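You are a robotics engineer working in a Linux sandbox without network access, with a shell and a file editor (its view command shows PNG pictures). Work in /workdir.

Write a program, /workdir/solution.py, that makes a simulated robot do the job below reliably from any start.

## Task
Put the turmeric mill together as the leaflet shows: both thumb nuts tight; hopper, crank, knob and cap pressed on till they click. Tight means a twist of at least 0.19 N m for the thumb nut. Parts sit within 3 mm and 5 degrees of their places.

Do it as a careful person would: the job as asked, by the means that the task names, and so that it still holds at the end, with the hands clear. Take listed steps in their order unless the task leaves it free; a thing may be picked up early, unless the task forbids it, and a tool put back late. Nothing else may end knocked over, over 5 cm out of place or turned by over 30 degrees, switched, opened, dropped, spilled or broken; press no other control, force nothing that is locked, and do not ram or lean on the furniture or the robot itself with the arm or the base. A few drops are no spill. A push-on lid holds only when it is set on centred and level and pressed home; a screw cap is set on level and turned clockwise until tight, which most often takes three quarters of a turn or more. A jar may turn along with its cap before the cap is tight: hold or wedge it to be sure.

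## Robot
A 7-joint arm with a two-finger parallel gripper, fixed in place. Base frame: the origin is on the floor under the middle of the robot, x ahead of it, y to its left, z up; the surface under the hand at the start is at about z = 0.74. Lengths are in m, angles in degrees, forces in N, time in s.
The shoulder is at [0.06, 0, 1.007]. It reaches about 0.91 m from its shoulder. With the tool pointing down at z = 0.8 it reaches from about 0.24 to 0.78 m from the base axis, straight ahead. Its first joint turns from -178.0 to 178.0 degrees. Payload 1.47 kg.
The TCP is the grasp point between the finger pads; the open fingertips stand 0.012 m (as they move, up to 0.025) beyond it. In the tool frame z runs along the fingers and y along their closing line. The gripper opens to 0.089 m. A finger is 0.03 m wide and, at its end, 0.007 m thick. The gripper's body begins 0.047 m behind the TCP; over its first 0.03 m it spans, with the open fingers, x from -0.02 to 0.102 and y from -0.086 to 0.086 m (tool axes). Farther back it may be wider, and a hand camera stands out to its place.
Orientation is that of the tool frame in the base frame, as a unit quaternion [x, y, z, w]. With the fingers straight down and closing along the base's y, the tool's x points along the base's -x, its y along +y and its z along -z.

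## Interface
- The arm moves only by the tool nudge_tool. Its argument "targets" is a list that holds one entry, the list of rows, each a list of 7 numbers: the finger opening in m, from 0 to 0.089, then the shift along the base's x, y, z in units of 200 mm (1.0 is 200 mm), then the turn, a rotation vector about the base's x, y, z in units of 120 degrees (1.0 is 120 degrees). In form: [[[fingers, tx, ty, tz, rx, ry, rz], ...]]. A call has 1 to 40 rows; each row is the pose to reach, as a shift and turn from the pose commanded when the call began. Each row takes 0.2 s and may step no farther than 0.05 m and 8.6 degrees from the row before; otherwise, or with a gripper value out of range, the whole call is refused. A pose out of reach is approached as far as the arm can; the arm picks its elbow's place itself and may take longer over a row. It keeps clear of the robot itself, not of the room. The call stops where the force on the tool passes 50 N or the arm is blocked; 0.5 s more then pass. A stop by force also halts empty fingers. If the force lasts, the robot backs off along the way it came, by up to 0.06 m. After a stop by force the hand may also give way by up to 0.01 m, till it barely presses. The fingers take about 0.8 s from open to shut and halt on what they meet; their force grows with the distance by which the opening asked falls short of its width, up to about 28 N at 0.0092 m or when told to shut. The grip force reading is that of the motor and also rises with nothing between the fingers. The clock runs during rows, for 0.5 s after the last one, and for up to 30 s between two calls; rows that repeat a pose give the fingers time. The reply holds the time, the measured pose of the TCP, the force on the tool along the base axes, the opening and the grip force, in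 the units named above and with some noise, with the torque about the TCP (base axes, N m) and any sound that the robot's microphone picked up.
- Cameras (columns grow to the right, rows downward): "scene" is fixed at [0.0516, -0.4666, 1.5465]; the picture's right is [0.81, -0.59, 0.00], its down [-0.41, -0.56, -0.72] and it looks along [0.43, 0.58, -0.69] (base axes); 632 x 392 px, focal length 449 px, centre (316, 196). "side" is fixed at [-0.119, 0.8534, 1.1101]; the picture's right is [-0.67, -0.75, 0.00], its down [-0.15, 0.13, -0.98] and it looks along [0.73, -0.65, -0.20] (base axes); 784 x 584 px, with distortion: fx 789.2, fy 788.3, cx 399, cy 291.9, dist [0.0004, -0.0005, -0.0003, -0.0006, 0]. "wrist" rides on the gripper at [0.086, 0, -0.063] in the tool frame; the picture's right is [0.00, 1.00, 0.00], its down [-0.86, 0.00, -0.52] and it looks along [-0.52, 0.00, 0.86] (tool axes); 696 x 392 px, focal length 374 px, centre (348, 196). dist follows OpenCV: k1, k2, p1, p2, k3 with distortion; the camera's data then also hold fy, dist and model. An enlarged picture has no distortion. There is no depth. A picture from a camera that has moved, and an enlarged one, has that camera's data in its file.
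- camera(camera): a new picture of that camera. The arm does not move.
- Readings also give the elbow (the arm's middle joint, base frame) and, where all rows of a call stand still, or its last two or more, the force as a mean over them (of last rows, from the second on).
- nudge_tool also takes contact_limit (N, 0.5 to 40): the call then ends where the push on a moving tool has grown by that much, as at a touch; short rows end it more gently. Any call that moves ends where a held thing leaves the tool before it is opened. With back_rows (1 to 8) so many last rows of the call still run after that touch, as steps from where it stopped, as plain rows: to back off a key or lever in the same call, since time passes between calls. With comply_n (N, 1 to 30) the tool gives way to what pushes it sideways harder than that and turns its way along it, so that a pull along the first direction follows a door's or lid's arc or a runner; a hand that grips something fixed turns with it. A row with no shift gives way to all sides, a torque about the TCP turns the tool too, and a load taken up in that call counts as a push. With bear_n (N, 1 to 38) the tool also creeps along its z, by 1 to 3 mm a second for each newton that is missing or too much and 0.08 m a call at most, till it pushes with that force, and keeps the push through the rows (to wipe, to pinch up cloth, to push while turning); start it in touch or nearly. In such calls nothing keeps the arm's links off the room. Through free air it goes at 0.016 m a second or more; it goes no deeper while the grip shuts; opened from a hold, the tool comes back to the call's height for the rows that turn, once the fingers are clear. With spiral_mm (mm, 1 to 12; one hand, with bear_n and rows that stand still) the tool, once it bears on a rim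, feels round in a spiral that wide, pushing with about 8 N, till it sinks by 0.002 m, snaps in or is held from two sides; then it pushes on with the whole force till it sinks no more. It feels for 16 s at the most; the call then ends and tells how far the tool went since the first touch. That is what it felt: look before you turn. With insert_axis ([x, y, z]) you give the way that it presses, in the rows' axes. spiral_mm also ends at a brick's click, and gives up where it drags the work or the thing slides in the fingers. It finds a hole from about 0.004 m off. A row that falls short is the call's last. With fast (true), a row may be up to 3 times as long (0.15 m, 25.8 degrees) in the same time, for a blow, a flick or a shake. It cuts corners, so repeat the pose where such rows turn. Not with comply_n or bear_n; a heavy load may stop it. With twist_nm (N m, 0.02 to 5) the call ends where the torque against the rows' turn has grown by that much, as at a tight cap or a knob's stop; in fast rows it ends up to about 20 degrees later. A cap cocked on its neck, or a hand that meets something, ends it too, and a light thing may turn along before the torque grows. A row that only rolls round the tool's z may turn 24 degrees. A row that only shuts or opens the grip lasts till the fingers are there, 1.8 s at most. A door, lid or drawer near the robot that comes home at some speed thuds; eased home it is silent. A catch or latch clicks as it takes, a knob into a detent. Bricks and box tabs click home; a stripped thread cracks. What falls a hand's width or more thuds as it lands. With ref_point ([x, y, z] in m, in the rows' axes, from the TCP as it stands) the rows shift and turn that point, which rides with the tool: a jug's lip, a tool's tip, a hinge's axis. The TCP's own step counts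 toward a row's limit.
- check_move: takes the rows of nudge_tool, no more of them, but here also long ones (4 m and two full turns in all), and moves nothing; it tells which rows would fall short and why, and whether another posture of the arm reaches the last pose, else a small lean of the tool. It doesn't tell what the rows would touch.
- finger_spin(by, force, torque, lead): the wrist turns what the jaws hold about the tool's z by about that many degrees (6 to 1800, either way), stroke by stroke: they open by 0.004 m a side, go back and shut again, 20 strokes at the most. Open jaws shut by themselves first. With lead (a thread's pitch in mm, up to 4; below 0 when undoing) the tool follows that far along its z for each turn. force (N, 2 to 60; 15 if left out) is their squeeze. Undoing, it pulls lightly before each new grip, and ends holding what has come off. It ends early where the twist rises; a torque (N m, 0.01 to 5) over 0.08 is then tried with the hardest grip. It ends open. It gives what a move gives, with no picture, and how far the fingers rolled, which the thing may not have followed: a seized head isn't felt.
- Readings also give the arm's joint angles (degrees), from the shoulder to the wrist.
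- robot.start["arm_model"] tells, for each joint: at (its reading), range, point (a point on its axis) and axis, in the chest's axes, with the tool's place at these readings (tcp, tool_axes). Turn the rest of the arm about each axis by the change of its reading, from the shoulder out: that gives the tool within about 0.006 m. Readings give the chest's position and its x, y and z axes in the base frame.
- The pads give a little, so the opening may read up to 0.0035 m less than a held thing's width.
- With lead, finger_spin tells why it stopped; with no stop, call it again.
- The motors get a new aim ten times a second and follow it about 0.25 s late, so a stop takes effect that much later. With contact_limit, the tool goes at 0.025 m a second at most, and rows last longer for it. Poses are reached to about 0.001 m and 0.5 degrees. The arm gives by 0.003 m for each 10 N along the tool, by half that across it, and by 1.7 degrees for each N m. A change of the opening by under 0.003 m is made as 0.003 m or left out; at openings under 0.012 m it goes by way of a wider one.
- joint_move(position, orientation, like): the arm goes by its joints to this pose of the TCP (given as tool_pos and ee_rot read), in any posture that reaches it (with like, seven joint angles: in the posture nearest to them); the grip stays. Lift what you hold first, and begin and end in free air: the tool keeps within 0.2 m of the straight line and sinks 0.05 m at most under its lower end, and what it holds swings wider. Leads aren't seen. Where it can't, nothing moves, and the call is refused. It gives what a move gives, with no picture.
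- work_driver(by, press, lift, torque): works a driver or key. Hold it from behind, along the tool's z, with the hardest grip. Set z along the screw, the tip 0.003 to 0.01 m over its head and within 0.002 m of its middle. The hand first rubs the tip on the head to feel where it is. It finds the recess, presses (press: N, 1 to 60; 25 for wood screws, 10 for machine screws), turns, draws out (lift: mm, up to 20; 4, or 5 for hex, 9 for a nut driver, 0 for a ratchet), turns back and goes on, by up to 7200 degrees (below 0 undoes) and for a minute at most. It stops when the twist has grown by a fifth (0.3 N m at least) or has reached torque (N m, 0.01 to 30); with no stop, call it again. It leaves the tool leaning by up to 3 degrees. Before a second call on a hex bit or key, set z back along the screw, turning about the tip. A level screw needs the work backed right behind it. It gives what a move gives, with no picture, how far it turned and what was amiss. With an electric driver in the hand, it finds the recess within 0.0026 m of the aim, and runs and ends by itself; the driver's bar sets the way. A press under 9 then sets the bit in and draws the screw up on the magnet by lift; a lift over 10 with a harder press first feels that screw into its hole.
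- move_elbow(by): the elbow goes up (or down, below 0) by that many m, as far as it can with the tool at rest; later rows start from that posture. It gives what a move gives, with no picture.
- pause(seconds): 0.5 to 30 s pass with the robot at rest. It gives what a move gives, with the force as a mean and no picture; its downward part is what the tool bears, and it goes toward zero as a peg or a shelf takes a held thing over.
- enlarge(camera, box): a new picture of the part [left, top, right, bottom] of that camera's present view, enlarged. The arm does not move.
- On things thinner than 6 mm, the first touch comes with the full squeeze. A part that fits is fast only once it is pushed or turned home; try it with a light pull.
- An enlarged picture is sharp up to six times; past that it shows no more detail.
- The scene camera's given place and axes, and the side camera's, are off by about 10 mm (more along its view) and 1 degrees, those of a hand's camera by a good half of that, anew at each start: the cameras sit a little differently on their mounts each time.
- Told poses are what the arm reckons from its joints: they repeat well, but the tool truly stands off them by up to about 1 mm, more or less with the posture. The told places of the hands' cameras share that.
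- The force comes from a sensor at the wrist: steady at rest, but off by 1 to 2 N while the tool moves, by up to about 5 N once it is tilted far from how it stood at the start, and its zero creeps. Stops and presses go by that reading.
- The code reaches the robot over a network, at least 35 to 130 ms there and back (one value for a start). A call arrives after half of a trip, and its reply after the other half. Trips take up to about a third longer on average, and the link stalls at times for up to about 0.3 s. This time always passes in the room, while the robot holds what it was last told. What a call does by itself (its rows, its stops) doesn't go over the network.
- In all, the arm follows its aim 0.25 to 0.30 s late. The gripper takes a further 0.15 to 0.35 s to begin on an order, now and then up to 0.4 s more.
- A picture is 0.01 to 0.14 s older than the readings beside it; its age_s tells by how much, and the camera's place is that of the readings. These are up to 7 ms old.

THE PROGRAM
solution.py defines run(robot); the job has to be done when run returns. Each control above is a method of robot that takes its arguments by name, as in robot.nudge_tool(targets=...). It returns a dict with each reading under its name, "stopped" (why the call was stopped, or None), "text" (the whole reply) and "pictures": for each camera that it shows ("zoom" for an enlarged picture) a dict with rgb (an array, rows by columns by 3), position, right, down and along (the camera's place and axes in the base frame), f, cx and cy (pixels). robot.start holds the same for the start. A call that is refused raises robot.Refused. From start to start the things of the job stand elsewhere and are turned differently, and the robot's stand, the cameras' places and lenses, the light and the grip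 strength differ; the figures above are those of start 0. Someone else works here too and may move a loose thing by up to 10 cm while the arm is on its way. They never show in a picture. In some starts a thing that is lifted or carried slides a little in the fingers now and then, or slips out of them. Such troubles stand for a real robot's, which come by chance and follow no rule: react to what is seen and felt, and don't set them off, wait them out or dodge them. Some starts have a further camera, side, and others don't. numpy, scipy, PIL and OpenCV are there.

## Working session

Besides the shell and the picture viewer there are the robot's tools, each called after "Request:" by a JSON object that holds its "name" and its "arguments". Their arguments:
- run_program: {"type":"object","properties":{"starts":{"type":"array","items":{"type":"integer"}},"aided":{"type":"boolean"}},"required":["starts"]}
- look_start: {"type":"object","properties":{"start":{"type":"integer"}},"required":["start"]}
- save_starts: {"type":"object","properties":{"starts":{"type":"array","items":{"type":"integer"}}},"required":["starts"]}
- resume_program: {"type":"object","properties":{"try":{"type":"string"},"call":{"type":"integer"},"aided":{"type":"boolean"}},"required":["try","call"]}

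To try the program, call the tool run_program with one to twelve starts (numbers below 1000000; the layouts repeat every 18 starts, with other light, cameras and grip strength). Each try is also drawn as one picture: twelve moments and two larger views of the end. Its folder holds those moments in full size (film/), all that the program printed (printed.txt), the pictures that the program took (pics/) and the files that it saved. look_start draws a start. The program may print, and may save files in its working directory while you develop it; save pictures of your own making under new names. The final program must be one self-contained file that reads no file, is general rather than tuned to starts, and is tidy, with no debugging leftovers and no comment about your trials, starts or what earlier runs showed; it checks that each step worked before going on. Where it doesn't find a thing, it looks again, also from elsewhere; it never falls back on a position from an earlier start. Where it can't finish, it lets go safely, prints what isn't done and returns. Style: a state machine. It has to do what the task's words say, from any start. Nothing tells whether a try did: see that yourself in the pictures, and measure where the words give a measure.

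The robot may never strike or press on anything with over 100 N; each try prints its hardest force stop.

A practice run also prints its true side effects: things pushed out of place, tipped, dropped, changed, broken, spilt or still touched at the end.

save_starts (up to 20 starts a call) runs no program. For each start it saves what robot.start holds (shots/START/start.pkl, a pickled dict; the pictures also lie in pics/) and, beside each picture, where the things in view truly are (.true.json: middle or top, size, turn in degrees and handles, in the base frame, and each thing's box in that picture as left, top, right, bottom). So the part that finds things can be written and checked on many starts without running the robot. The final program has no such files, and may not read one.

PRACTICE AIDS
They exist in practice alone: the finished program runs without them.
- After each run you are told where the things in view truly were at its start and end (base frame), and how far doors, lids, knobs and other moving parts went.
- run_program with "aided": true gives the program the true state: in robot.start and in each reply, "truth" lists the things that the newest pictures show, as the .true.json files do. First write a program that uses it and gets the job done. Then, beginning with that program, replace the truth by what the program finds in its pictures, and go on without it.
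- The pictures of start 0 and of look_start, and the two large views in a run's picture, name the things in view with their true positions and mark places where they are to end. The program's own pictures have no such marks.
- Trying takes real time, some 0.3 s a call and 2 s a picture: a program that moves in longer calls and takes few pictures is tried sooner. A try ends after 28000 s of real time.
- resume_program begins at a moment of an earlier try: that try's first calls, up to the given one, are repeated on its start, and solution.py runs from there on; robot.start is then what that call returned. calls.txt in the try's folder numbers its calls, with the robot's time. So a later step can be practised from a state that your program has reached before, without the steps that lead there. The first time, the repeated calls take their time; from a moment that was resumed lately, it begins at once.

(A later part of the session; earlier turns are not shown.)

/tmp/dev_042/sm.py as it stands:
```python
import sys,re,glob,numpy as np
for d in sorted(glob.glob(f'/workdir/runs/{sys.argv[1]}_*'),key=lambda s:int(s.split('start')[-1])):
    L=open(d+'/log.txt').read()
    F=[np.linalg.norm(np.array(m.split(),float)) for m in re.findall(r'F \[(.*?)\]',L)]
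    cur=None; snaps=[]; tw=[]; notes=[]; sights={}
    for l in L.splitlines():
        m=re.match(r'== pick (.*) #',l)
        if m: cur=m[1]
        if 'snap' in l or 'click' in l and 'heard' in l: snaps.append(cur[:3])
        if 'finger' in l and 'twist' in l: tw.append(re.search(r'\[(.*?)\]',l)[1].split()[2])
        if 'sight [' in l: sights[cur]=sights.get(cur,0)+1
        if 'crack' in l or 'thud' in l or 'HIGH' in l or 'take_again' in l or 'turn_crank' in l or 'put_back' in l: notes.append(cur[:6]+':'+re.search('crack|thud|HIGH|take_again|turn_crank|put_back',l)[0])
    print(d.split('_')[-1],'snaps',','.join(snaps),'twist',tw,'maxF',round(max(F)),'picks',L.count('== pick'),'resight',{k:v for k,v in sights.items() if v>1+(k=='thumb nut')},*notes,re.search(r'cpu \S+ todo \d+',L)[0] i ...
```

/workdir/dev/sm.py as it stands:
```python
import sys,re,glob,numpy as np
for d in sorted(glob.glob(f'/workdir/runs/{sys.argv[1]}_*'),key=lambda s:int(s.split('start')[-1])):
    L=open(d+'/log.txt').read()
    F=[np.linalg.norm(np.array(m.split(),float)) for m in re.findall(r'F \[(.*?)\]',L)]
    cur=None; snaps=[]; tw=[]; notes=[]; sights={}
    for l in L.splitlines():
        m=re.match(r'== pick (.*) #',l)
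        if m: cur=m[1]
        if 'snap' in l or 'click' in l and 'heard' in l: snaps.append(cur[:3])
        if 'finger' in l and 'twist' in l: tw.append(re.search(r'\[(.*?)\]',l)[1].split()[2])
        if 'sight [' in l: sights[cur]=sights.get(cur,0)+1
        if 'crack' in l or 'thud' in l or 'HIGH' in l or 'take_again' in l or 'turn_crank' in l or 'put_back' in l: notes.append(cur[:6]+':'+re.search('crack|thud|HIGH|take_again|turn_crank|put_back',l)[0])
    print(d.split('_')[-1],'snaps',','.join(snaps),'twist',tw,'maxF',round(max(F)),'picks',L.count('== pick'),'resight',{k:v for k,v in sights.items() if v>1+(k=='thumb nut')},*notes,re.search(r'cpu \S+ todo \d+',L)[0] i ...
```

Request:
{"name": "run_program", "arguments": {"starts": [82,83,84,85,86,87,88,89,90,91,92,93]}}

```text
start 82: the program ran to its end; ended at 1363 s after 631 calls; force stops 1, the hardest at 92 N; side effects: none; picture: runs/064_start82/film.png
truly, at the start (base frame, m): catch scoop middle [0.554, 0.329, 0.757], turned 78.0 degrees; six-sided ring burr middle [0.436, 0.009, 0.757], turned 116.0 degrees; mill spindle middle [0.589, 0.109, 0.808], turned -82.0 degrees; brass spacer middle [0.529, 0.179, 0.746], turned 2.0 degrees; cone burr middle [0.683, 0.124, 0.753], turned 117.0 degrees; feed auger middle [0.664, 0.202, 0.75], turned 67.0 degrees; bearing bridge middle [0.4, -0.411, 0.745], turned 103.0 degrees; flanged bush middle [0.71, -0.168, 0.749], turned -165.0 degrees; fineness ring middle [0.511, -0.263, 0.745], turned -166.0 degrees; brass hopper middle [0.64, -0.446, 0.762], turned -155.0 degrees; thumb nut middle [0.794, -0.27, 0.747], turned -30.0 degrees; thumb nut middle [0.796, -0.073, 0.747], turned -128.0 degrees; mill crank middle [0.415,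 -0.138, 0.752], turned 81.0 degrees; crank knob middle [0.561, -0.153, 0.753], turned -5.0 degrees; red spindle cap middle [0.728, 0.015, 0.747], turned 5.0 degrees; lemon scent wick middle [0.538, -0.55, 0.758], turned -90.0 degrees
truly, at the end (base frame, m): catch scoop middle [0.598, -0.025, 0.767], turned -90.0 degrees; six-sided ring burr middle [0.618, -0.025, 0.819], turned 30.0 degrees; mill spindle middle [0.618, -0.025, 0.861], turned 171.0 degrees; brass spacer middle [0.618, -0.025, 0.814], turned -56.0 degrees; cone burr middle [0.618, -0.025, 0.833], turned 25.0 degrees; feed auger middle [0.618, -0.025, 0.857], turned -34.0 degrees; bearing bridge middle [0.618, -0.025, 0.879], turned 90.0 degrees; fineness ring middle [0.619, -0.025, 0.898], turned 137.0 degrees; brass hopper middle [0.618, -0.025, 0.842], turned 162.0 degrees; thumb nut middle [0.618, -0.075, 0.891], turned -126.0 degrees; thumb nut middle [0.618, 0.025, 0.891], turned -68.0 degrees; mill crank middle [0.618, -0.057, 0.916], turned -91.0 degrees; crank knob middle [0.617, -0.092, 0.931], turned -166.0 degrees; red spindle cap middle [0.619, -0.026, 0.924], turned -116.0 degrees; spindle holder middle [0.589, 0.108, 0.755], turned -82.0 degrees
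! 120 scoop the scoop slipped out of the fingers
! 142 scoop the scoop is not on the mill
! 202 scoop the fingers met something beside the scoop
! 454 cone burr the cone burr slipped out of the fingers
! 1223 knob the arm was stopped on its way (the force on the tool passed its limit
The mill is put together.

start 83: the program ran to its end; ended at 1079 s after 535 calls; force stops 0; side effects: none; picture: runs/064_start83/film.png
truly, at the start (base frame, m): catch scoop middle [0.537, 0.351, 0.757], turned -49.0 degrees; six-sided ring burr middle [0.371, 0.237, 0.757], turned -47.0 degrees; mill spindle middle [0.671, 0.305, 0.808], turned -57.0 degrees; brass spacer middle [0.694, 0.465, 0.746], turned -133.0 degrees; cone burr middle [0.431, 0.252, 0.753], turned 117.0 degrees; feed auger middle [0.777, 0.181, 0.75], turned 109.0 degrees; bearing bridge middle [0.48, -0.238, 0.745], turned 153.0 degrees; flanged bush middle [0.445, -0.006, 0.749], turned 96.0 degrees; fineness ring middle [0.543, -0.367, 0.745], turned 61.0 degrees; brass hopper middle [0.655, -0.118, 0.762], turned 44.0 degrees; thumb nut middle [0.78, -0.18, 0.747], turned -119.0 degrees; thumb nut middle [0.514, -0.005, 0.747], turned -176.0 degrees; mill crank middle [0.478, 0.047, 0.752], turned -8.0 degrees; crank knob middle [0.492, -0.065, 0.753], turned -151.0 degrees; red spindle cap middle [0.67, -0.264, 0.747], turned 79.0 degrees
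truly, at the end (base frame, m): catch scoop middle [0.597, 0.075, 0.767], turned -90.0 degrees; six-sided ring burr middle [0.618, 0.075, 0.819], turned -30.0 degrees; mill spindle middle [0.618, 0.075, 0.861], turned 4.0 degrees; brass spacer middle [0.618, 0.075, 0.814], turned -65.0 degrees; cone burr middle [0.618, 0.075, 0.833], turned 173.0 degrees; feed auger middle [0.618, 0.075, 0.857], turned 166.0 degrees; bearing bridge middle [0.618, 0.074, 0.879], turned -90.0 degrees; flanged bush middle [0.619, 0.075, 0.884], turned -180.0 degrees; fineness ring middle [0.619, 0.075, 0.898], turned -168.0 degrees; brass hopper middle [0.618, 0.075, 0.842], turned 148.0 degrees; thumb nut middle [0.618, 0.025, 0.891], turned -43.0 degrees; thumb nut middle [0.618, 0.125, 0.891], turned -31.0 degrees; mill crank middle [0.619, 0.042, 0.916], turned -90.0 degrees; crank knob middle [0.619, 0.008, 0.931], turned -121.0 degrees; red spindle cap middle [0.619, 0.074, 0.924], turned -161.0 degrees
! 121 scoop what the fingers met is not as wide as the scoop
The mill is put together.

start 84: the program ran to its end; ended at 1007 s after 482 calls; force stops 0; side effects: none; picture: runs/064_start84/film.png
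truly, at the start (base frame, m): catch scoop middle [0.469, 0.484, 0.757], turned -49.0 degrees; six-sided ring burr middle [0.684, 0.387, 0.757], turned 37.0 degrees; mill spindle middle [0.687, 0.285, 0.808], turned -74.0 degrees; brass spacer middle [0.482, 0.34, 0.746], turned -81.0 degrees; cone burr middle [0.71, 0.131, 0.753], turned -74.0 degrees; feed auger middle [0.562, 0.447, 0.75], turned -42.0 degrees; bearing bridge middle [0.46, 0.074, 0.745], turned -42.0 degrees; flanged bush middle [0.537, -0.031, 0.749], turned 121.0 degrees; fineness ring middle [0.478, -0.136, 0.745], turned -23.0 degrees; brass hopper middle [0.766, 0.048, 0.762], turned -103.0 degrees; thumb nut middle [0.538, 0.232, 0.747], turned 66.0 degrees; thumb nut middle [0.555, -0.127, 0.747], turned 41.0 degrees; mill crank middle [0.674, -0.174, 0.752], turned 24.0 degrees; crank knob middle [0.785, -0.064, 0.753], turned -56.0 degrees; red spindle cap middle [0.759, -0.142, 0.747], turned 153.0 degrees
truly, at the end (base frame, m): catch scoop middle [0.598, 0.125, 0.767], turned -90.0 degrees; six-sided ring burr middle [0.618, 0.125, 0.819], turned 90.0 degrees; mill spindle middle [0.618, 0.125, 0.861], turned -16.0 degrees; brass spacer middle [0.618, 0.125, 0.814], turned -24.0 degrees; cone burr middle [0.618, 0.125, 0.833], turned 46.0 degrees; feed auger middle [0.618, 0.125, 0.857], turned 4.0 degrees; bearing bridge middle [0.618, 0.125, 0.879], turned 90.0 degrees; flanged bush middle [0.618, 0.125, 0.884], turned -140.0 degrees; fineness ring middle [0.618, 0.124, 0.898], turned 91.0 degrees; brass hopper middle [0.618, 0.125, 0.842], turned -30.0 degrees; thumb nut middle [0.618, 0.175, 0.891], turned 103.0 degrees; thumb nut middle [0.618, 0.075, 0.891], turned 126.0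 degrees; mill crank middle [0.617, 0.092, 0.916], turned -91.0 degrees; crank knob middle [0.616, 0.058, 0.931], turned -14.0 degrees; red spindle cap middle [0.617, 0.124, 0.924], turned -118.0 degrees; spindle holder middle [0.688, 0.286, 0.755], turned -74.0 degrees
The mill is put together.

start 85: the program ran to its end; ended at 1094 s after 521 calls; force stops 0; side effects: none; picture: runs/064_start85/film.png
truly, at the start (base frame, m): catch scoop middle [0.585, 0.337, 0.757], turned -94.0 degrees; six-sided ring burr middle [0.437, 0.397, 0.757], turned 160.0 degrees; mill spindle middle [0.73, 0.274, 0.808], turned -85.0 degrees; brass spacer middle [0.652, 0.164, 0.746], turned -45.0 degrees; cone burr middle [0.699, 0.368, 0.753], turned 112.0 degrees; feed auger middle [0.565, 0.024, 0.75], turned 8.0 degrees; bearing bridge middle [0.634, -0.306, 0.745], turned 118.0 degrees; flanged bush middle [0.797, -0.015, 0.749], turned 155.0 degrees; fineness ring middle [0.847, -0.171, 0.745], turned -110.0 degrees; brass hopper middle [0.494, -0.098, 0.762], turned 15.0 degrees; thumb nut middle [0.784, 0.07, 0.747], turned 125.0 degrees; thumb nut middle [0.582, -0.099, 0.747], turned 48.0 degrees; mill crank middle [0.668, -0.127, 0.752], turned 78.0 degrees; crank knob middle [0.622, -0.426, 0.753], turned -10.0 degrees; red spindle cap middle [0.422, -0.218, 0.747], turned -74.0 degrees
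truly, at the end (base frame, m): catch scoop middle [0.648, 0.025, 0.767], turned -90.0 degrees; six-sided ring burr middle [0.668, 0.025, 0.819], turned 150.0 degrees; mill spindle middle [0.668, 0.024, 0.861], turned -12.0 degrees; brass spacer middle [0.668, 0.025, 0.814], turned 6.0 degrees; cone burr middle [0.668, 0.025, 0.833], turned 163.0 degrees; feed auger middle [0.668, 0.025, 0.857], turned 82.0 degrees; bearing bridge middle [0.668, 0.025, 0.879], turned -90.0 degrees; flanged bush middle [0.668, 0.024, 0.884], turned -98.0 degrees; fineness ring middle [0.668, 0.024, 0.898], turned 93.0 degrees; brass hopper middle [0.668, 0.025, 0.842], turned 119.0 degrees; thumb nut middle [0.668, -0.025, 0.891], turned -14.0 degrees; thumb nut middle [0.668, 0.075, 0.891], turned 138.0 degrees; mill crank middle [0.668, -0.008, 0.916], turned -91.0 degrees; crank knob middle [0.667, -0.043, 0.931], turned -1.0 degrees; red spindle cap middle [0.668, 0.024, 0.924], turned 44.0 degrees
! 825 fineness ring the arm was stopped on its way (stopped in row 19: the held thing left
The mill is put together.

start 86: the program ran to its end; ended at 993 s after 466 calls; force stops 0; side effects: none; picture: runs/064_start86/film.png
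truly, at the start (base frame, m): catch scoop middle [0.49, 0.404, 0.757], turned -176.0 degrees; six-sided ring burr middle [0.451, 0.249, 0.757], turned -149.0 degrees; mill spindle middle [0.681, 0.439, 0.808], turned -84.0 degrees; brass spacer middle [0.595, 0.41, 0.746], turned 53.0 degrees; cone burr middle [0.715, 0.28, 0.753], turned 13.0 degrees; feed auger middle [0.53, 0.299, 0.75], turned 3.0 degrees; bearing bridge middle [0.721, -0.313, 0.745], turned 51.0 degrees; flanged bush middle [0.532, 0.073, 0.749], turned 12.0 degrees; fineness ring middle [0.464, -0.004, 0.745], turned 31.0 degrees; brass hopper middle [0.531, -0.161, 0.762], turned -52.0 degrees; thumb nut middle [0.723, 0.09, 0.747], turned -20.0 degrees; thumb nut middle [0.41, 0.099, 0.747], turned -69.0 degrees; mill crank middle [0.757, -0.031, 0.752], turned 84.0 degrees; crank knob middle [0.665, -0.038, 0.753], turned 91.0 degrees; red spindle cap middle [0.462, -0.282, 0.747], turned 153.0 degrees
truly, at the end (base frame, m): catch scoop middle [0.597, 0.126, 0.767], turned -90.0 degrees; six-sided ring burr middle [0.618, 0.125, 0.819], turned -150.0 degrees; mill spindle middle [0.618, 0.125, 0.861], turned -22.0 degrees; brass spacer middle [0.618, 0.125, 0.814], turned 112.0 degrees; cone burr middle [0.618, 0.125, 0.833], turned 71.0 degrees; feed auger middle [0.618, 0.125, 0.857], turned 63.0 degrees; bearing bridge middle [0.618, 0.126, 0.879], turned 90.0 degrees; flanged bush middle [0.618, 0.125, 0.884], turned 20.0 degrees; fineness ring middle [0.618, 0.125, 0.898], turned 119.0 degrees; brass hopper middle [0.618, 0.125, 0.842], turned 53.0 degrees; thumb nut middle [0.618, 0.175, 0.891], turned 62.0 degrees; thumb nut middle [0.618, 0.075, 0.891], turned -14.0 degrees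; mill crank middle [0.618, 0.093, 0.916], turned -91.0 degrees; crank knob middle [0.618, 0.059, 0.932], turned -120.0 degrees; red spindle cap middle [0.619, 0.125, 0.924], turned -87.0 degrees
! 786 crank the arm was stopped on its way (stopped in row 27: the held thing left
The mill is put together.

start 87: the program ran to its end; ended at 1194 s after 610 calls; force stops 0; side effects: none; picture: runs/064_start87/film.png
truly, at the start (base frame, m): catch scoop middle [0.679, 0.02, 0.757], turned 29.0 degrees; six-sided ring burr middle [0.649, 0.367, 0.757], turned -83.0 degrees; mill spindle middle [0.667, 0.481, 0.808], turned -115.0 degrees; brass spacer middle [0.542, 0.453, 0.746], turned 65.0 degrees; cone burr middle [0.72, 0.384, 0.753], turned 72.0 degrees; feed auger middle [0.49, 0.243, 0.75], turned -5.0 degrees; bearing bridge middle [0.498, 0.032, 0.745], turned -168.0 degrees; flanged bush middle [0.549, 0.109, 0.749], turned -80.0 degrees; fineness ring middle [0.574, -0.103, 0.745], turned -115.0 degrees; brass hopper middle [0.775, 0.231, 0.762], turned 89.0 degrees; thumb nut middle [0.566, 0.197, 0.747], turned 81.0 degrees; thumb nut middle [0.516, -0.244, 0.747], turned -87.0 degrees; mill crank middle [0.395, 0.159, 0.752], turned 140.0 degrees; crank knob middle [0.701, -0.15, 0.753], turned -82.0 degrees; red spindle cap middle [0.493, -0.131, 0.747], turned -170.0 degrees
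truly, at the end (base frame, m): 
! 79 ring burr the arm was stopped on its way (stopped in row 12: the held thing left
! 882 cap the arm was stopped on its way (stopped in row 6: the held thing left 
! 985 cap the arm was stopped on its way (stopped in row 21: the held thing left
The mill is put together.

start 88: the program ran to its end; ended at 1102 s after 526 calls; force stops 0; side effects: none; picture: runs/064_start88/film.png
truly, at the start (base frame, m): catch scoop middle [0.631, 0.24, 0.757], turned 22.0 degrees; six-sided ring burr middle [0.433, 0.081, 0.757], turned -32.0 degrees; mill spindle middle [0.74, 0.285, 0.808], turned -84.0 degrees; brass spacer middle [0.53, 0.308, 0.746], turned 39.0 degrees; cone burr middle [0.701, 0.089, 0.753], turned -105.0 degrees; feed auger middle [0.471, -0.01, 0.75], turned -122.0 degrees; bearing bridge middle [0.532, -0.246, 0.745], turned -53.0 degrees; flanged bush middle [0.494, -0.081, 0.749], turned -18.0 degrees; fineness ring middle [0.759, -0.245, 0.745], turned -171.0 degrees; brass hopper middle [0.741, 0.005, 0.762], turned 129.0 degrees; thumb nut middle [0.408, -0.239, 0.747], turned -66.0 degrees; thumb nut middle [0.811, -0.283, 0.747], turned -3.0 degrees; mill crank middle [0.724, -0.463, 0.752], turned 13.0 degrees; crank knob middle [0.631, -0.125, 0.753], turned -59.0 degrees; red spindle cap middle [0.72, -0.141, 0.747], turned -135.0 degrees
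truly, at the end (base frame, m): catch scoop middle [0.598, 0.025, 0.767], turned -90.0 degrees; six-sided ring burr middle [0.618, 0.025, 0.819], turned 30.0 degrees; mill spindle middle [0.618, 0.024, 0.861], turned -24.0 degrees; brass spacer middle [0.618, 0.025, 0.814], turned 108.0 degrees; cone burr middle [0.618, 0.025, 0.833], turned -16.0 degrees; feed auger middle [0.618, 0.025, 0.857], turned -71.0 degrees; bearing bridge middle [0.618, 0.024, 0.879], turned 90.0 degrees; flanged bush middle [0.619, 0.024, 0.884], turned 90.0 degrees; fineness ring middle [0.619, 0.024, 0.898], turned -64.0 degrees; brass hopper middle [0.618, 0.025, 0.842], turned -140.0 degrees; thumb nut middle [0.618, 0.075, 0.891], turned 36.0 degrees; thumb nut middle [0.618, -0.025, 0.891], turned -90.0 degrees; mill crank middle [0.618, -0.008, 0.916], turned -91.0 degrees; crank knob middle [0.618, -0.042, 0.931], turned -114.0 degrees; red spindle cap middle [0.619, 0.024, 0.924], turned -31.0 degrees
The mill is put together.

start 89: the program ran to its end; ended at 1086 s after 493 calls; force stops 0; side effects: none; picture: runs/064_start89/film.png
truly, at the start (base frame, m): catch scoop middle [0.705, 0.108, 0.757], turned -77.0 degrees; six-sided ring burr middle [0.578, 0.162, 0.757], turned 31.0 degrees; mill spindle middle [0.548, 0.327, 0.808], turned -111.0 degrees; brass spacer middle [0.388, 0.167, 0.746], turned 10.0 degrees; cone burr middle [0.648, 0.206, 0.753], turned 137.0 degrees; feed auger middle [0.497, 0.059, 0.75], turned 131.0 degrees; bearing bridge middle [0.58, -0.251, 0.745], turned -10.0 degrees; flanged bush middle [0.646, -0.374, 0.749], turned 10.0 degrees; fineness ring middle [0.68, -0.158, 0.745], turned -106.0 degrees; brass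 hopper middle [0.799, -0.087, 0.762], turned -180.0 degrees; thumb nut middle [0.503, 0.142, 0.747], turned 86.0 degrees; thumb nut middle [0.552, -0.063, 0.747], turned 22.0 degrees; mill crank middle [0.771, 0.011, 0.752], turned 41.0 degrees; crank knob middle [0.457, -0.217, 0.753], turned 134.0 degrees; red spindle cap middle [0.605, -0.083, 0.747], turned 83.0 degrees
truly, at the end (base frame, m): catch scoop middle [0.598, 0.025, 0.767], turned -90.0 degrees; six-sided ring burr middle [0.618, 0.025, 0.819], turned 89.0 degrees; mill spindle middle [0.618, 0.024, 0.861], turned -51.0 degrees; brass spacer middle [0.618, 0.025, 0.814], turned 56.0 degrees; cone burr middle [0.618, 0.025, 0.833], turned -161.0 degrees; feed auger middle [0.618, 0.024, 0.857], turned -160.0 degrees; bearing bridge middle [0.618, 0.025, 0.879], turned 90.0 degrees; flanged bush middle [0.618, 0.024, 0.884], turned 135.0 degrees; fineness ring middle [0.618, 0.024, 0.898], turned 3.0 degrees; brass hopper middle [0.618, 0.025, 0.842], turned -89.0 degrees; thumb nut middle [0.618, -0.025, 0.891], turned -41.0 degrees; thumb nut middle [0.618, 0.075, 0.891], turned 89.0 degrees; mill crank middle [0.617, -0.008, 0.916], turned -91.0 degrees; crank knob middle [0.617, -0.043, 0.931], turned 60.0 degrees; red spindle cap middle [0.618, 0.023, 0.924], turned 52.0 degrees
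! 922 crank the crank did not click
The mill is put together.

start 90: the program ran to its end; ended at 1360 s after 704 calls; force stops 0; side effects: none; picture: runs/064_start90/film.png
truly, at the start (base frame, m): catch scoop middle [0.491, 0.313, 0.757], turned 116.0 degrees; six-sided ring burr middle [0.75, 0.221, 0.757], turned 54.0 degrees; mill spindle middle [0.64, 0.37, 0.808], turned -66.0 degrees; brass spacer middle [0.593, 0.512, 0.746], turned -42.0 degrees; cone burr middle [0.622, 0.242, 0.753], turned 93.0 degrees; feed auger middle [0.483, 0.004, 0.75], turned 173.0 degrees; bearing bridge middle [0.388, -0.062, 0.745], turned 84.0 degrees; flanged bush middle [0.431, -0.23, 0.749], turned 44.0 degrees; fineness ring middle [0.58, -0.215, 0.745], turned 170.0 degrees; brass hopper middle [0.799, 0.068, 0.762], turned 54.0 degrees; thumb nut middle [0.707, 0.135, 0.747], turned -96.0 degrees; thumb nut middle [0.569, -0.069, 0.747], turned 69.0 degrees; mill crank middle [0.496, 0.154, 0.752], turned -82.0 degrees; crank knob middle [0.553, 0.019, 0.753], turned -95.0 degrees; red spindle cap middle [0.714, -0.131, 0.747], turned 6.0 degrees; spindle holder middle [0.64, 0.37, 0.755], turned -66.0 degrees
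truly, at the end (base frame, m): catch scoop middle [0.597, 0.125, 0.767], turned -90.0 degrees; six-sided ring burr middle [0.618, 0.125, 0.819], turned 90.0 degrees; mill spindle middle [0.618, 0.125, 0.861], turned -7.0 degrees; brass spacer middle [0.618, 0.125, 0.814], turned 0.0 degrees; cone burr middle [0.618, 0.125, 0.833], turned -107.0 degrees; feed auger middle [0.618, 0.125, 0.857], turned -98.0 degrees; bearing bridge middle [0.618, 0.125, 0.879], turned -90.0 degrees; flanged bush middle [0.618, 0.125, 0.884], turned 158.0 degrees; fineness ring middle [0.618, 0.125, 0.898], turned -84.0 degrees; brass hopper middle [0.618, 0.125, 0.842], turned 116.0 degrees; thumb nut middle [0.618, 0.075, 0.891], turned -42.0 degrees; thumb nut middle [0.618, 0.175, 0.891], turned 148.0 degrees; mill crank middle [0.619, 0.093, 0.916], turned -89.0 degrees; crank knob middle [0.619, 0.058, 0.932], turned -12.0 degrees; red spindle cap middle [0.619, 0.124, 0.924], turned -128.0 degrees
! 295 hopper the hopper slipped out of the fingers
! 942 crank the arm was stopped on its way (stopped in row 16: the held thing left
! 1064 cap the arm was stopped on its way (stopped in row 5: the held thing left 
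! 1131 cap the arm was stopped on its way (stopped in row 10: the held thing left
The mill is put together.

start 91: the program ran to its end; ended at 976 s after 471 calls; force stops 0; side effects: none; picture: runs/064_start91/film.png
truly, at the start (base frame, m): catch scoop middle [0.43, 0.236, 0.757], turned -81.0 degrees; six-sided ring burr middle [0.526, 0.561, 0.757], turned 14.0 degrees; mill spindle middle [0.68, 0.337, 0.808], turned -74.0 degrees; brass spacer middle [0.537, 0.423, 0.746], turned -18.0 degrees; cone burr middle [0.684, 0.451, 0.753], turned 15.0 degrees; feed auger middle [0.48, 0.407, 0.75], turned -21.0 degrees; bearing bridge middle [0.719, 0.175, 0.745], turned -110.0 degrees; flanged bush middle [0.52, 0.139, 0.749], turned 36.0 degrees; fineness ring middle [0.387, 0.101, 0.745], turned 87.0 degrees; brass hopper middle [0.56, -0.188, 0.762], turned -81.0 degrees; thumb nut middle [0.735, -0.077, 0.747], turned 2.0 degrees; thumb nut middle [0.763, -0.263, 0.747], turned -156.0 degrees; mill crank middle [0.526, -0.089, 0.752], turned 159.0 degrees; crank knob middle [0.438, -0.166, 0.753], turned 24.0 degrees; red spindle cap middle [0.735, -0.031, 0.747], turned -173.0 degrees; spindle holder middle [0.68, 0.337, 0.755], turned -74.0 degrees
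truly, at the end (base frame, m): catch scoop middle [0.598, 0.125, 0.767], turned -90.0 degrees; six-sided ring burr middle [0.618, 0.125, 0.819], turned 30.0 degrees; mill spindle middle [0.618, 0.125, 0.861], turned -15.0 degrees; brass spacer middle [0.618, 0.125, 0.814], turned 32.0 degrees; cone burr middle [0.618, 0.125, 0.833], turned 61.0 degrees; feed auger middle [0.618, 0.125, 0.857], turned 21.0 degrees; bearing bridge middle [0.618, 0.125, 0.879], turned -90.0 degrees; flanged bush middle [0.618, 0.125, 0.884], turned 112.0 degrees; fineness ring middle [0.618, 0.125, 0.898], turned 157.0 degrees; brass hopper middle [0.618, 0.125, 0.842], turned 24.0 degrees; thumb nut middle [0.618, 0.175, 0.891], turned 164.0 degrees; thumb nut middle [0.618, 0.075, 0.891], turned -82.0 degrees; mill crank middle [0.618, 0.093, 0.916], turned -91.0 degrees; crank knob middle [0.617, 0.058, 0.931], turned 180.0 degrees; red spindle cap middle [0.618, 0.124, 0.924], turned -83.0 degrees
The mill is put together.

start 92: the program ran to its end; ended at 1126 s after 540 calls; force stops 0; side effects: none; picture: runs/064_start92/film.png
truly, at the start (base frame, m): catch scoop middle [0.71, 0.231, 0.757], turned 73.0 degrees; six-sided ring burr middle [0.592, 0.187, 0.757], turned 41.0 degrees; mill spindle middle [0.648, 0.345, 0.808], turned -90.0 degrees; brass spacer middle [0.749, 0.37, 0.746], turned 42.0 degrees; cone burr middle [0.553, 0.371, 0.753], turned 151.0 degrees; feed auger middle [0.532, 0.101, 0.75], turned 14.0 degrees; bearing bridge middle [0.554, -0.328, 0.745], turned -31.0 degrees; flanged bush middle [0.485, 0.107, 0.749], turned -61.0 degrees; fineness ring middle [0.67, -0.352, 0.745], turned 146.0 degrees; brass hopper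 middle [0.549, -0.164, 0.762], turned -10.0 degrees; thumb nut middle [0.453, -0.241, 0.747], turned -95.0 degrees; thumb nut middle [0.416, 0.033, 0.747], turned 33.0 degrees; mill crank middle [0.672, -0.06, 0.752], turned -61.0 degrees; crank knob middle [0.737, -0.212, 0.753], turned 32.0 degrees; red spindle cap middle [0.531, 0.036, 0.747], turned 0.0 degrees; spindle holder middle [0.648, 0.345, 0.755], turned -90.0 degrees
truly, at the end (base frame, m): catch scoop middle [0.598, 0.075, 0.767], turned -90.0 degrees; six-sided ring burr middle [0.618, 0.075, 0.819], turned -150.0 degrees; mill spindle middle [0.618, 0.075, 0.861], turned -31.0 degrees; brass spacer middle [0.618, 0.075, 0.814], turned 135.0 degrees; cone burr middle [0.618, 0.075, 0.833], turned -165.0 degrees; feed auger middle [0.618, 0.075, 0.857], turned 14.0 degrees; bearing bridge middle [0.618, 0.075, 0.879], turned 90.0 degrees; flanged bush middle [0.618, 0.075, 0.884], turned -19.0 degrees; fineness ring middle [0.618, 0.075, 0.898], turned -91.0 degrees; brass hopper middle [0.618, 0.075, 0.842], turned 94.0 degrees; thumb nut middle [0.618, 0.125, 0.891], turned 1.0 degrees; thumb nut middle [0.618, 0.025, 0.891], turned 98.0 degrees; mill crank middle [0.618, 0.043, 0.916], turned -91.0 degrees; crank knob middle [0.618, 0.009, 0.932], turned -137.0 degrees; red spindle cap middle [0.619, 0.075, 0.924], turned 104.0 degrees
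The mill is put together.

start 93: the program ran to its end; ended at 1087 s after 520 calls; force stops 0; side effects: none; picture: runs/064_start93/film.png
truly, at the start (base frame, m): catch scoop middle [0.534, 0.09, 0.757], turned 178.0 degrees; six-sided ring burr middle [0.67, 0.091, 0.757], turned 92.0 degrees; mill spindle middle [0.561, 0.231, 0.808], turned -107.0 degrees; brass spacer middle [0.65, 0.327, 0.746], turned 138.0 degrees; cone burr middle [0.381, 0.024, 0.753], turned 98.0 degrees; feed auger middle [0.466, 0.325, 0.75], turned 126.0 degrees; bearing bridge middle [0.653, -0.267, 0.745], turned -127.0 degrees; flanged bush middle [0.452, -0.099, 0.749], turned 87.0 degrees; fineness ring middle [0.748, -0.295, 0.745], turned 40.0 degrees; brass hopper middle [0.747, -0.041, 0.762], turned 20.0 degrees; thumb nut middle [0.551, -0.357, 0.747], turned 150.0 degrees; thumb nut middle [0.566, -0.2, 0.747], turned -137.0 degrees; mill crank middle [0.837, -0.308, 0.752], turned 63.0 degrees; crank knob middle [0.52, -0.11, 0.753], turned 169.0 degrees; red spindle cap middle [0.804, -0.239, 0.747], turned -174.0 degrees; spindle holder middle [0.561, 0.231, 0.755], turned -107.0 degrees
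truly, at the end (base frame, m): catch scoop middle [0.598, -0.025, 0.767], turned -90.0 degrees; six-sided ring burr middle [0.618, -0.025, 0.819], turned -29.0 degrees; mill spindle middle [0.618, -0.026, 0.861], turned 132.0 degrees; brass spacer middle [0.618, -0.025, 0.814], turned 9.0 degrees; cone burr middle [0.618, -0.025, 0.833], turned 16.0 degrees; feed auger middle [0.618, -0.025, 0.857], turned -10.0 degrees; bearing bridge middle [0.619, -0.025, 0.879], turned 90.0 degrees; flanged bush middle [0.619, -0.026, 0.884], turned 8.0 degrees; fineness ring middle [0.619, -0.026, 0.898], turned -28.0 degrees; brass hopper middle [0.618, -0.025, 0.842], turned -68.0 degrees; thumb nut middle [0.618, 0.025, 0.891], turned -113.0 degrees; thumb nut middle [0.618, -0.075, 0.891], turned 131.0 degrees; mill crank middle [0.619, -0.058, 0.916], turned -90.0 degrees; crank knob middle [0.619, -0.092, 0.931], turned 61.0 degrees; red spindle cap middle [0.619, -0.026, 0.924], turned 110.0 degrees
The mill is put together.
```

```bash
cd /workdir && cp dev/solution_047_clean.py solution.py; python3 dev/sm.py 064; sed -n '/== pick knob/,$p' runs/064_start82/log.txt | cut -c1-220
```

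```text
start82 snaps hop,cra,cap,kno twist ['143.2', '144.6'] maxF 25 picks 25 resight {'scoop': 2} knob:HIGH knob:turn_crank cpu 174.08 todo 0
start83 snaps hop,cra,cap,kno twist ['143.6', '143.9'] maxF 37 picks 20 resight {} knob:turn_crank cpu 76.39 todo 0
start84 snaps hop,cra,cap,kno twist ['146.', '145.8'] maxF 21 picks 18 resight {'thumb nut': 3} cpu 61.85 todo 0
start85 snaps hop,cra,cap,kno twist ['144.1', '144.7'] maxF 26 picks 19 resight {} thumb :HIGH knob:turn_crank cpu 66.01 todo 0
start86 snaps hop,cra,cap,kno twist ['143.7', '143.1'] maxF 25 picks 17 resight {} cpu 53.89 todo 0
start87 snaps hop,cra,cap,kno twist ['146.5', '146.7'] maxF 22 picks 23 resight {} ring b:thud knob:turn_crank cpu 78.28 todo 0
start88 snaps hop,cra,cap,kno twist ['144.8', '143.8'] maxF 30 picks 21 resight {} knob:turn_crank cpu 69.4 todo 0
start89 snaps hop,cra,cap,kno twist ['144.2', '145.3'] maxF 25 picks 18 resight {} cpu 61.18 todo 0
start90 snaps hop,cra,cap,kno twist ['145.5', '144.8'] maxF 35 picks 29 resight {} thumb :HIGH crank:thud knob:turn_crank cpu 115.24 todo 0
start91 snaps hop,cra,cap,kno twist ['144.5', '144.1'] maxF 25 picks 18 resight {} cpu 55.33 todo 0
start92 snaps hop,cra,cap,kno twist ['144.4', '143.4'] maxF 25 picks 21 resight {'thumb nut': 4} cpu 72.11 todo 0
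start93 snaps hop,cra,cap,kno twist ['144.7', '145.9'] maxF 30 picks 18 resight {'thumb nut': 3} knob:turn_crank cpu 72.05 todo 0
== pick knob #538 t 1215.9 [0.58, -0.154, 0.753] tilt 90 lean -35 cost 7.27 [ 0.55 -0.19  0.74]
   #540 joint_ t 1223.3 [188.5  39.5  83.4] F [ 0.9 -0.4  1. ] w 41.7 the force on the tool passed its limit at 92 N (the readings 
!! recover the arm was stopped on its way (the force on the tool passed its limit at 92 N (the readings are from after the stop); the commanded pose is now the measured one) #540 1223.3 [188.5  39.5  83.4]
  study knob #550 [0.56, -0.153, 0.753] tilt 90 -> 90  0.47 s085
== pick knob #550 t 1236.6 [0.579, -0.154, 0.753] tilt 90 lean -35 cost 12.31 [ 0.55 -0.19  0.74]
  found [ 0.13 -0.11 -0.01] [ 0.   0.  -0.2] 0.98 s086
   #557 nudge_ 5 t 1250.0 [127.9 -55.4  13.7] F [-0.4 -0.1 -0.3] w 42.0  
   #559 nudge_ 10 t 1254.2 [129.7 -38.9  54.2] F [-0.3  0.1 -0.5] w 26.0  
  set_down knob #559 t 1254.2
  HIGH carry 28
  inhand [ 0.47  0.01 -0.33] [-0.  0. -0.] 0.8  [164.7 -63.5  15.3] s087
   #564 nudge_ 2 t 1271.5 [164.4 -63.3   1.5] F [ 0.8 -0.1  0.2] w 26.0 stopped in row 5: the force on the tool changed by as much a 
  study knob #574 [0.555, -0.19, 0.759] tilt 0 -> 0  0.58 s088
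  follow crank True [  0.23   0.22 164.  ] -4.55 s089
== pick knob #577 t 1289.9 [0.555, -0.19, 0.74] tilt 0 lean 0 cost 0.44 seat
  found [-0.01 -0.08 -0.05] [0. 0. 0.] 0.92 s090
   #584 nudge_ 5 t 1300.5 [164.5 -62.9  17.7] F [ 0.6  0.  -0.7] w 42.0  
   #586 nudge_ 10 t 1305.2 [164.5 -63.3  40.9] F [ 0.5  0.1 -0.7] w 25.7  
  lower_in knob #586 t 1305.2
  route 1 26 z 84 cpu 0.08
  inhand [-0.13  0.04 -0.  ] [-0.   0.1  0. ] 0.88  [ 65.2  -5.3 209.5] s091
  sight [ 66.71  -5.52 187.98] [0.65, 0.76] s092
   #592 nudge_ 6 t 1314.6 [ 66.6  -5.  173.7] F [0.4 0.2 1.2] w 25.7  
  measure knob 1 [-0.84  0.01  0.  ] [-0.1 -0.2 -0. ] 0.7 s093
  press knob #598 t 1320.7
   #602 nudge_ 3 t 1327.5 [ 65.2  -4.7 211.1] F [0.1 0.4 2.3] w 0.0  
   #603 nudge_ t 1329.2 [ 65.7  -5.1 209.9] F [ 0.7 -0.4  8.4] w 0.0  {'heard': 'snap'}
  measure knob 1 [0.37 0.13 0.  ] [ 0.  -0.1 -0. ] 0.82 s094
  inspect knob #608 t 1333.8
  follow knob True [ 66.42  -4.78 172.  ] 15.0 s095
  turn_crank  #611 t 1335.8
   #616 nudge_ 5 t 1344.3 [ 66.4  -4.6 190.2] F [ 0.6 -0.1 -0.4] w 42.0  
   #618 nudge_ 8 t 1348.2 [ 65.7  -0.3 172.6] F [ 0.3 -1.6  0.1] w 25.7  
  inspect  #620 t 1351.2
  follow knob True [ 66.53  -0.87 172.  ] 89.93 s096
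  measure scoop 1 [-0.15 -0.01  0.  ] [ 0.1 -0.3 -0.8] 0.83 s097
END t 1363.1 cpu 174.08 todo 0
```

View /workdir/runs/064_start87/film.png

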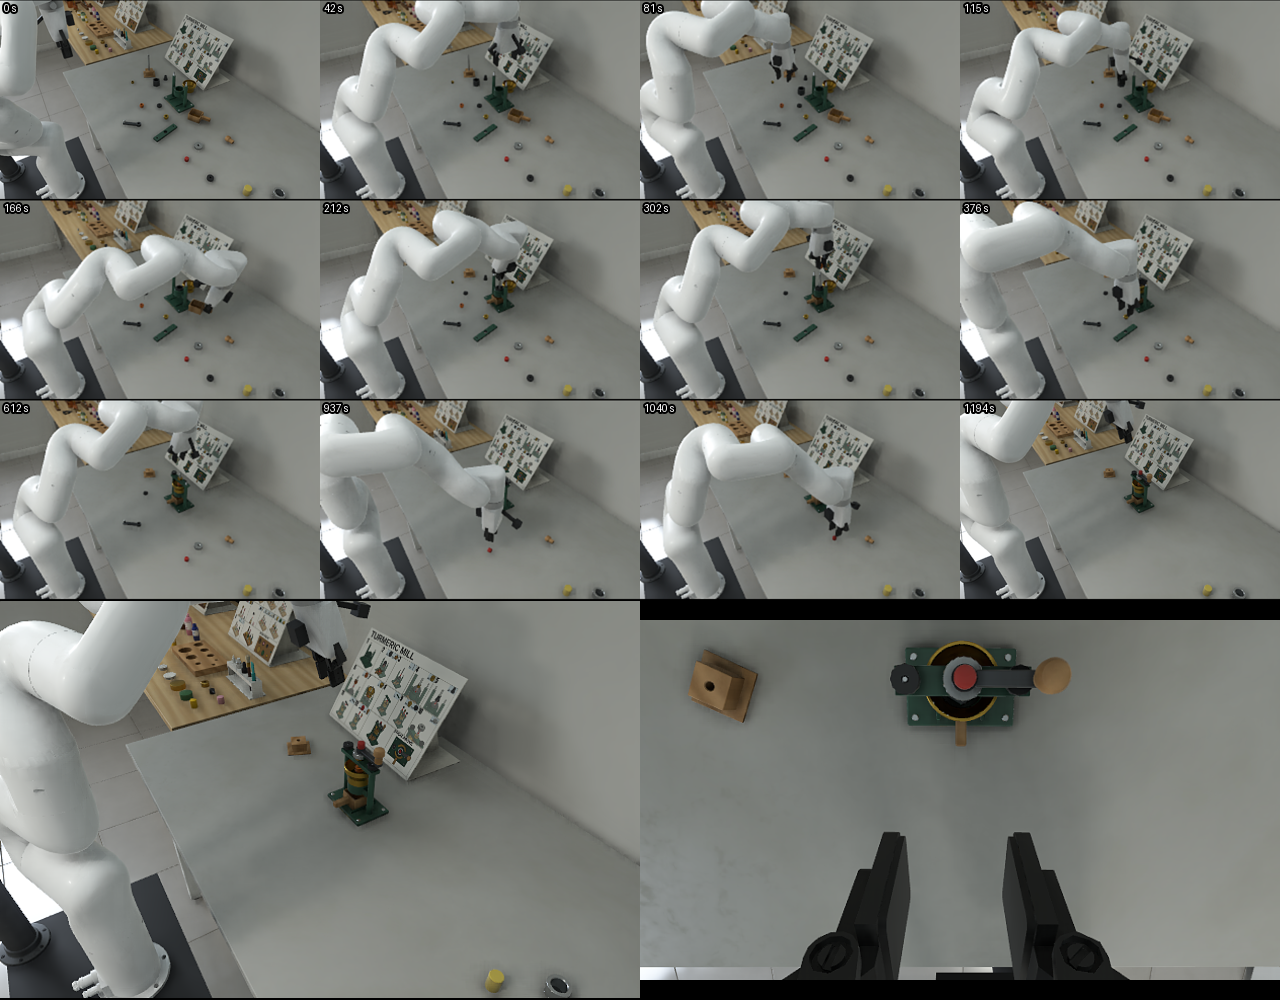

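```bash
cd /workdir && ls runs/064_start82 | head -5; ls runs/064_start82/film; sed -n '533,545p' runs/064_start82/calls.txt | cut -c1-500; grep -n "leaflet\|LEAFLET\|^mount" runs/064_start82/log.txt | cut -c1-200; cat dev/p4_arm.py; cat dev/t_state.py
```

```text
calls.txt
film
film.png
log.txt
pics
00_0s.png
01_41s.png
02_81s.png
03_122s.png
04_207s.png
05_290s.png
06_403s.png
07_503s.png
08_695s.png
09_1091s.png
10_1211s.png
11_1363s.png
533 1211.1 s nudge_tool
534 1212.5 s nudge_tool
535 1213.6 s nudge_tool
536 1214.8 s joint_move
537 1215.9 s nudge_tool
538 1216.0 s enlarge
539 1219.9 s nudge_tool
540 1223.3 s joint_move
541 1224.8 s nudge_tool
542 1226.5 s nudge_tool
543 1228.0 s nudge_tool
544 1229.7 s joint_move
545 1231.4 s nudge_tool
2:mount [-2.97 -0.67  2.77] [-0.63 -0.09  0.61] mill [617.35 -25.2  740.37] -89.93 0.62
4:clutter 2675 near 2524 leaflet [(array([0.802, 0.216, 0.742]), 0.69)]

# ---------------------------------------------------------------- the arm

FINGERS_DOWN = np.diag([-1.0, 1.0, -1.0])


def tool_attitude(yaw, lean=0.0):
    """Fingers down with the camera toward yaw + 180; a positive lean lifts the camera's side."""
    return turn([0, 0, yaw]) @ turn([0, lean, 0]) @ FINGERS_DOWN


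def tip_length(opening):
    """How far the fingertips stand beyond the TCP."""
    return math.sqrt(0.055 ** 2 - (opening / 2 - 0.009) ** 2) - 0.030


def tilt_and_yaw(R):
    """Splits a tool attitude into a turn about the vertical and a tilt that follows it."""
    hinge = np.cross(-UP, R[:, 2])
    tilt = unit(hinge) * angle_between(-UP, R[:, 2])
    return tilt, heading((turn(-tilt) @ R @ FINGERS_DOWN)[:, 0])


class Kinematics:
    """Tells which poses the arm reaches, and where its links then are."""

    def __init__(self, start):
        model = start["arm_model"]
        chest = np.array(start["chest position"])
        self.at = np.radians(model["at"])
        self.low, self.high = np.radians(model["range"]).T
        self.points = np.array(model["point"]) + chest
        self.axes = unit(np.array(model["axis"]))
        self.tool = Pose(model["tcp"] + chest, Rotation.from_matrix(np.array(model["tool_axes"]).T).as_matrix())
        self.shoulder = self.points[1]

    def forward(self, q):
        """The tool's pose, and a point and the axis of each joint."""
        turns = Rotation.from_rotvec(self.axes * (q - self.at)[:, None]).as_matrix()
        R, t = np.eye(3), np.zeros(3)
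        points, axes = np.empty((7, 3)), np.empty((7, 3))
        for k in range(7):
            points[k], axes[k] = R @ self.points[k] + t, R @ self.axes[k]
            R = R @ turns[k]
            t = points[k] - R @ self.points[k]
        return Pose(t, R) @ self.tool, points, axes

    def solve(self, goal):
        """Joint angles in degrees with the elbow up, or None where the pose is out of reach."""
        wrist = goal.p - 0.247 * goal.axis - self.shoulder
        if not 0.2 < np.linalg.norm(wrist) < 0.73:
            return None
        azimuth = heading(wrist)
        q = np.radians([azimuth, 10, 0, 90, 0, 75, wrap(azimuth - 180 - tilt_and_yaw(goal.R)[1])])
        moving = [0, 1, 3, 4, 5, 6]
        for _ in range(25):
            pose, points, axes = self.forward(q)
            miss = np.r_[goal.p - pose.p, 0.2 * np.radians(turn_vector(goal.R @ pose.R.T))]
            if np.linalg.norm(miss) < 0.3 * MM:
                q[6] = wrap(q[6], 2 * np.pi)
                inside = ((q > self.low + 0.03) & (q < self.high - 0.03)).all()
                return np.degrees(q) if inside and q[3] < math.radians(170) else None
            J = np.vstack([np.cross(axes, pose.p - points).T, 0.2 * axes.T])[:, moving]
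            step = np.linalg.solve(J.T @ J + 1e-5 * np.eye(6), J.T @ miss)
            q[moving] += step * min(1.0, 0.5 / np.abs(step).max())
        return None

    def links(self, joints):
        """Points along the forearm and the wrist."""
        pose, points, axes = self.forward(np.radians(joints))
        bend = points[4] + axes[4] * np.dot(points[3] - points[4], axes[4])
        chain = [points[3], bend, points[4], points[6] - 0.097 * pose.axis, points[6]]
        return np.vstack([line_points(a, b, 0.025)[0] for a, b in zip(chain, chain[1:])])


class Arm:
    """Moves and pictures. Rows count from the pose last commanded, which is kept as aim."""

    def __init__(self, robot):
        self.robot = robot
        self.reading = robot.start
        self.opening = WIDE_OPEN
        self.kinematics = Kinematics(robot.start)
        self.mount = Pose()
        self.offsets = []
        self.sounds = ""
        self.lens = self.view(robot.start["pictures"]["wrist"])
        self.aim = self.pose

    @property
    def read_pose(self):
        return Pose(self.reading["tool_pos"], Rotation.from_quat(self.reading["ee_rot"]).as_matrix())

    @property
    def pose(self):
        """The tool's pose, without the steady offset between its reading and the camera's."""
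        offset = np.median(self.offsets, 0)
        return self.read_pose.shifted(offset[:3]).turned(offset[3:])

    @property
    def joints(self):
        return np.array(self.reading["joint angles"])

    @property
    def width(self):
        return self.reading["grip_width"]

    @property
    def force(self):
        return np.array(self.reading["wrist_force"])

    @property
    def hand_camera(self):
        """The camera's pose in the tool's frame."""
        return TOLD_CAMERA @ self.mount

    def call(self, control, aim=None, **arguments):
        """Runs a control that should end at aim. Returns why it stopped, if it did."""
        self.reading = getattr(self.robot, control)(**arguments)
        self.sounds += self.reading.get("heard") or ""
        stopped = self.reading["stopped"]
        give = (4 + 0.9 * np.linalg.norm(self.force)) * MM
        self.aim = self.pose if aim is None or stopped or self.pose.gap(aim)[0] > give else aim
        return stopped

    def send(self, poses, **options):
        """Runs through the poses, one a row."""
        for first in range(0, len(poses), 40):
            batch, origin = poses[first:first + 40], self.aim
            rows = [[self.opening, *(pose.p - origin.p) / 0.2, *turn_vector(pose.R @ origin.R.T) / 120] for pose in batch]
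            aim = None if "bear_n" in options else batch[-1]
            if self.call("nudge_tool", aim, targets=[np.array(rows).tolist()], **options) or self.aim is not aim:
                break
        return self.reading["stopped"]

    def line(self, goal, step=0.03, rest=1, **options):
        """Goes straight to a pose."""
        return self.send(straight(self.aim, goal, step) + [goal] * rest, **options)

    def shift(self, by, **options):
        return self.line(self.aim.shifted(by), **options)

    def stand(self, rows=2, **options):
        return self.send([self.aim] * rows, **options)

    def set_opening(self, opening):
        self.opening = float(np.clip(opening, 0.0, WIDE_OPEN))
        self.stand(2)

    def swing(self, goal, joints):
        """Goes to a pose by the joints, in free air. Where that is refused, rows follow the same way."""
        offset = np.median(self.offsets, 0)
        told = goal.shifted(-offset[:3]).turned(-offset[3:])
        try:
            return self.call("joint_move", goal, position=told.p.tolist(), like=joints.tolist(),
                             orientation=Rotation.from_matrix(told.R).as_quat().tolist())
        except self.robot.Refused:
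            marks = [self.kinematics.forward(q)[0] for q in np.radians(np.linspace(self.joints, joints, 12)[1:-1])]
            return self.send([pose for a, b in zip([self.aim, *marks], [*marks, goal]) for pose in straight(a, b, 0.03)])

    def view(self, picture):
        view, read = View(picture, self.mount, self.width), self.read_pose
        self.offsets.append(np.r_[view.tool.p - read.p, turn_vector(view.tool.R @ read.R.T)])
        return view

    def look(self, point=None, span=None):
        """A picture from the hand; with a point, enlarged so that it is span high there."""
        if point is not None:
            Q = (self.pose @ self.hand_camera).inner(point)
            half = max(self.lens.f * span / Q[2] / 2, self.lens.extent[1] / 12) * self.lens.extent / self.lens.extent[1]
            if half[1] < 0.45 * self.lens.extent[1]:
                middle = np.clip(self.lens.centre + self.lens.f * Q[:2] / Q[2], half, self.lens.extent - half)
                frame = [int(round(edge)) for edge in (*(middle - half), *(middle + half))]
                return self.view(self.robot.enlarge(camera="wrist", box=frame)["pictures"]["zoom"])
        return self.view(self.robot.camera(camera="wrist")["pictures"]["wrist"])

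    def facing(self, point, distance, R, row=0.0):
        """The tool pose from which the camera sees a point; row is its angle below the picture's middle."""
        sight = distance * np.array([0, math.sin(math.radians(row)), math.cos(math.radians(row))])
        return Pose(point - R @ self.hand_camera.outer(sight), R)


def straight(start, goal, step):
    distance, angle = start.gap(goal)
    count = max(1, math.ceil(distance / step), math.ceil(angle / 8))
    return [start.towards(goal, k / count) for k in range(1, count + 1)]

# offline: rebuild an Assembly from a saved state
exec(open('/workdir/dev/meas.py').read())
import time,json,glob
class Fk:
    class Refused(Exception): pass
    def __init__(s,n): s.start=pickle.load(open(f'/workdir/shots/0/start.pkl','rb'))
def state(run,call):
    P=pickle.load(open(f'/workdir/runs/{run}/state.pkl','rb')); S=P['states']; k=max(k for k in S if k<=call); st=S[k]
    f=Fk(0); f.start.update(st['start']); s=Assembly(f); b=s.bench; a=s.arm
    b.things=[Thing(KINDS[n],Pose(p,R_),sc,lo) for n,p,R_,sc,lo in st['things']]; b.mill=b.fitted(MILL); b.surveyed=True; b.table_z=st['z']; b.table_shade=st['shade']; b.clutter=st['clutter']
    b.fallen={KINDS[n] for n in st['fallen']}; s.todo=JOBS[len(JOBS)-st['todo']:]; b.wanted=Counter([HOLDER]+[j.kind for j in s.todo])
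    a.mount.p,a.mount.R=st['mount']; a.aim=Pose(*st['aim']); s.P=P; s.dir=f'/workdir/runs/{run}'
    return s
def view(s,call):
    from PIL import Image
    n,p,R,f,c,o=next(v for v in s.P['views'] if v[0]==call)
    for g in sorted(glob.glob(s.dir+'/pics/*.json')):
        j=json.load(open(g))
        if np.allclose(j['position'],p,atol=2e-4) and abs(j['f']-f)<.1 and abs(j['cx']-.5-c[0])<.1:
            return View(dict(j,rgb=np.array(Image.open(g[:-4]+'png').convert('RGB'))),s.arm.mount,o)
```

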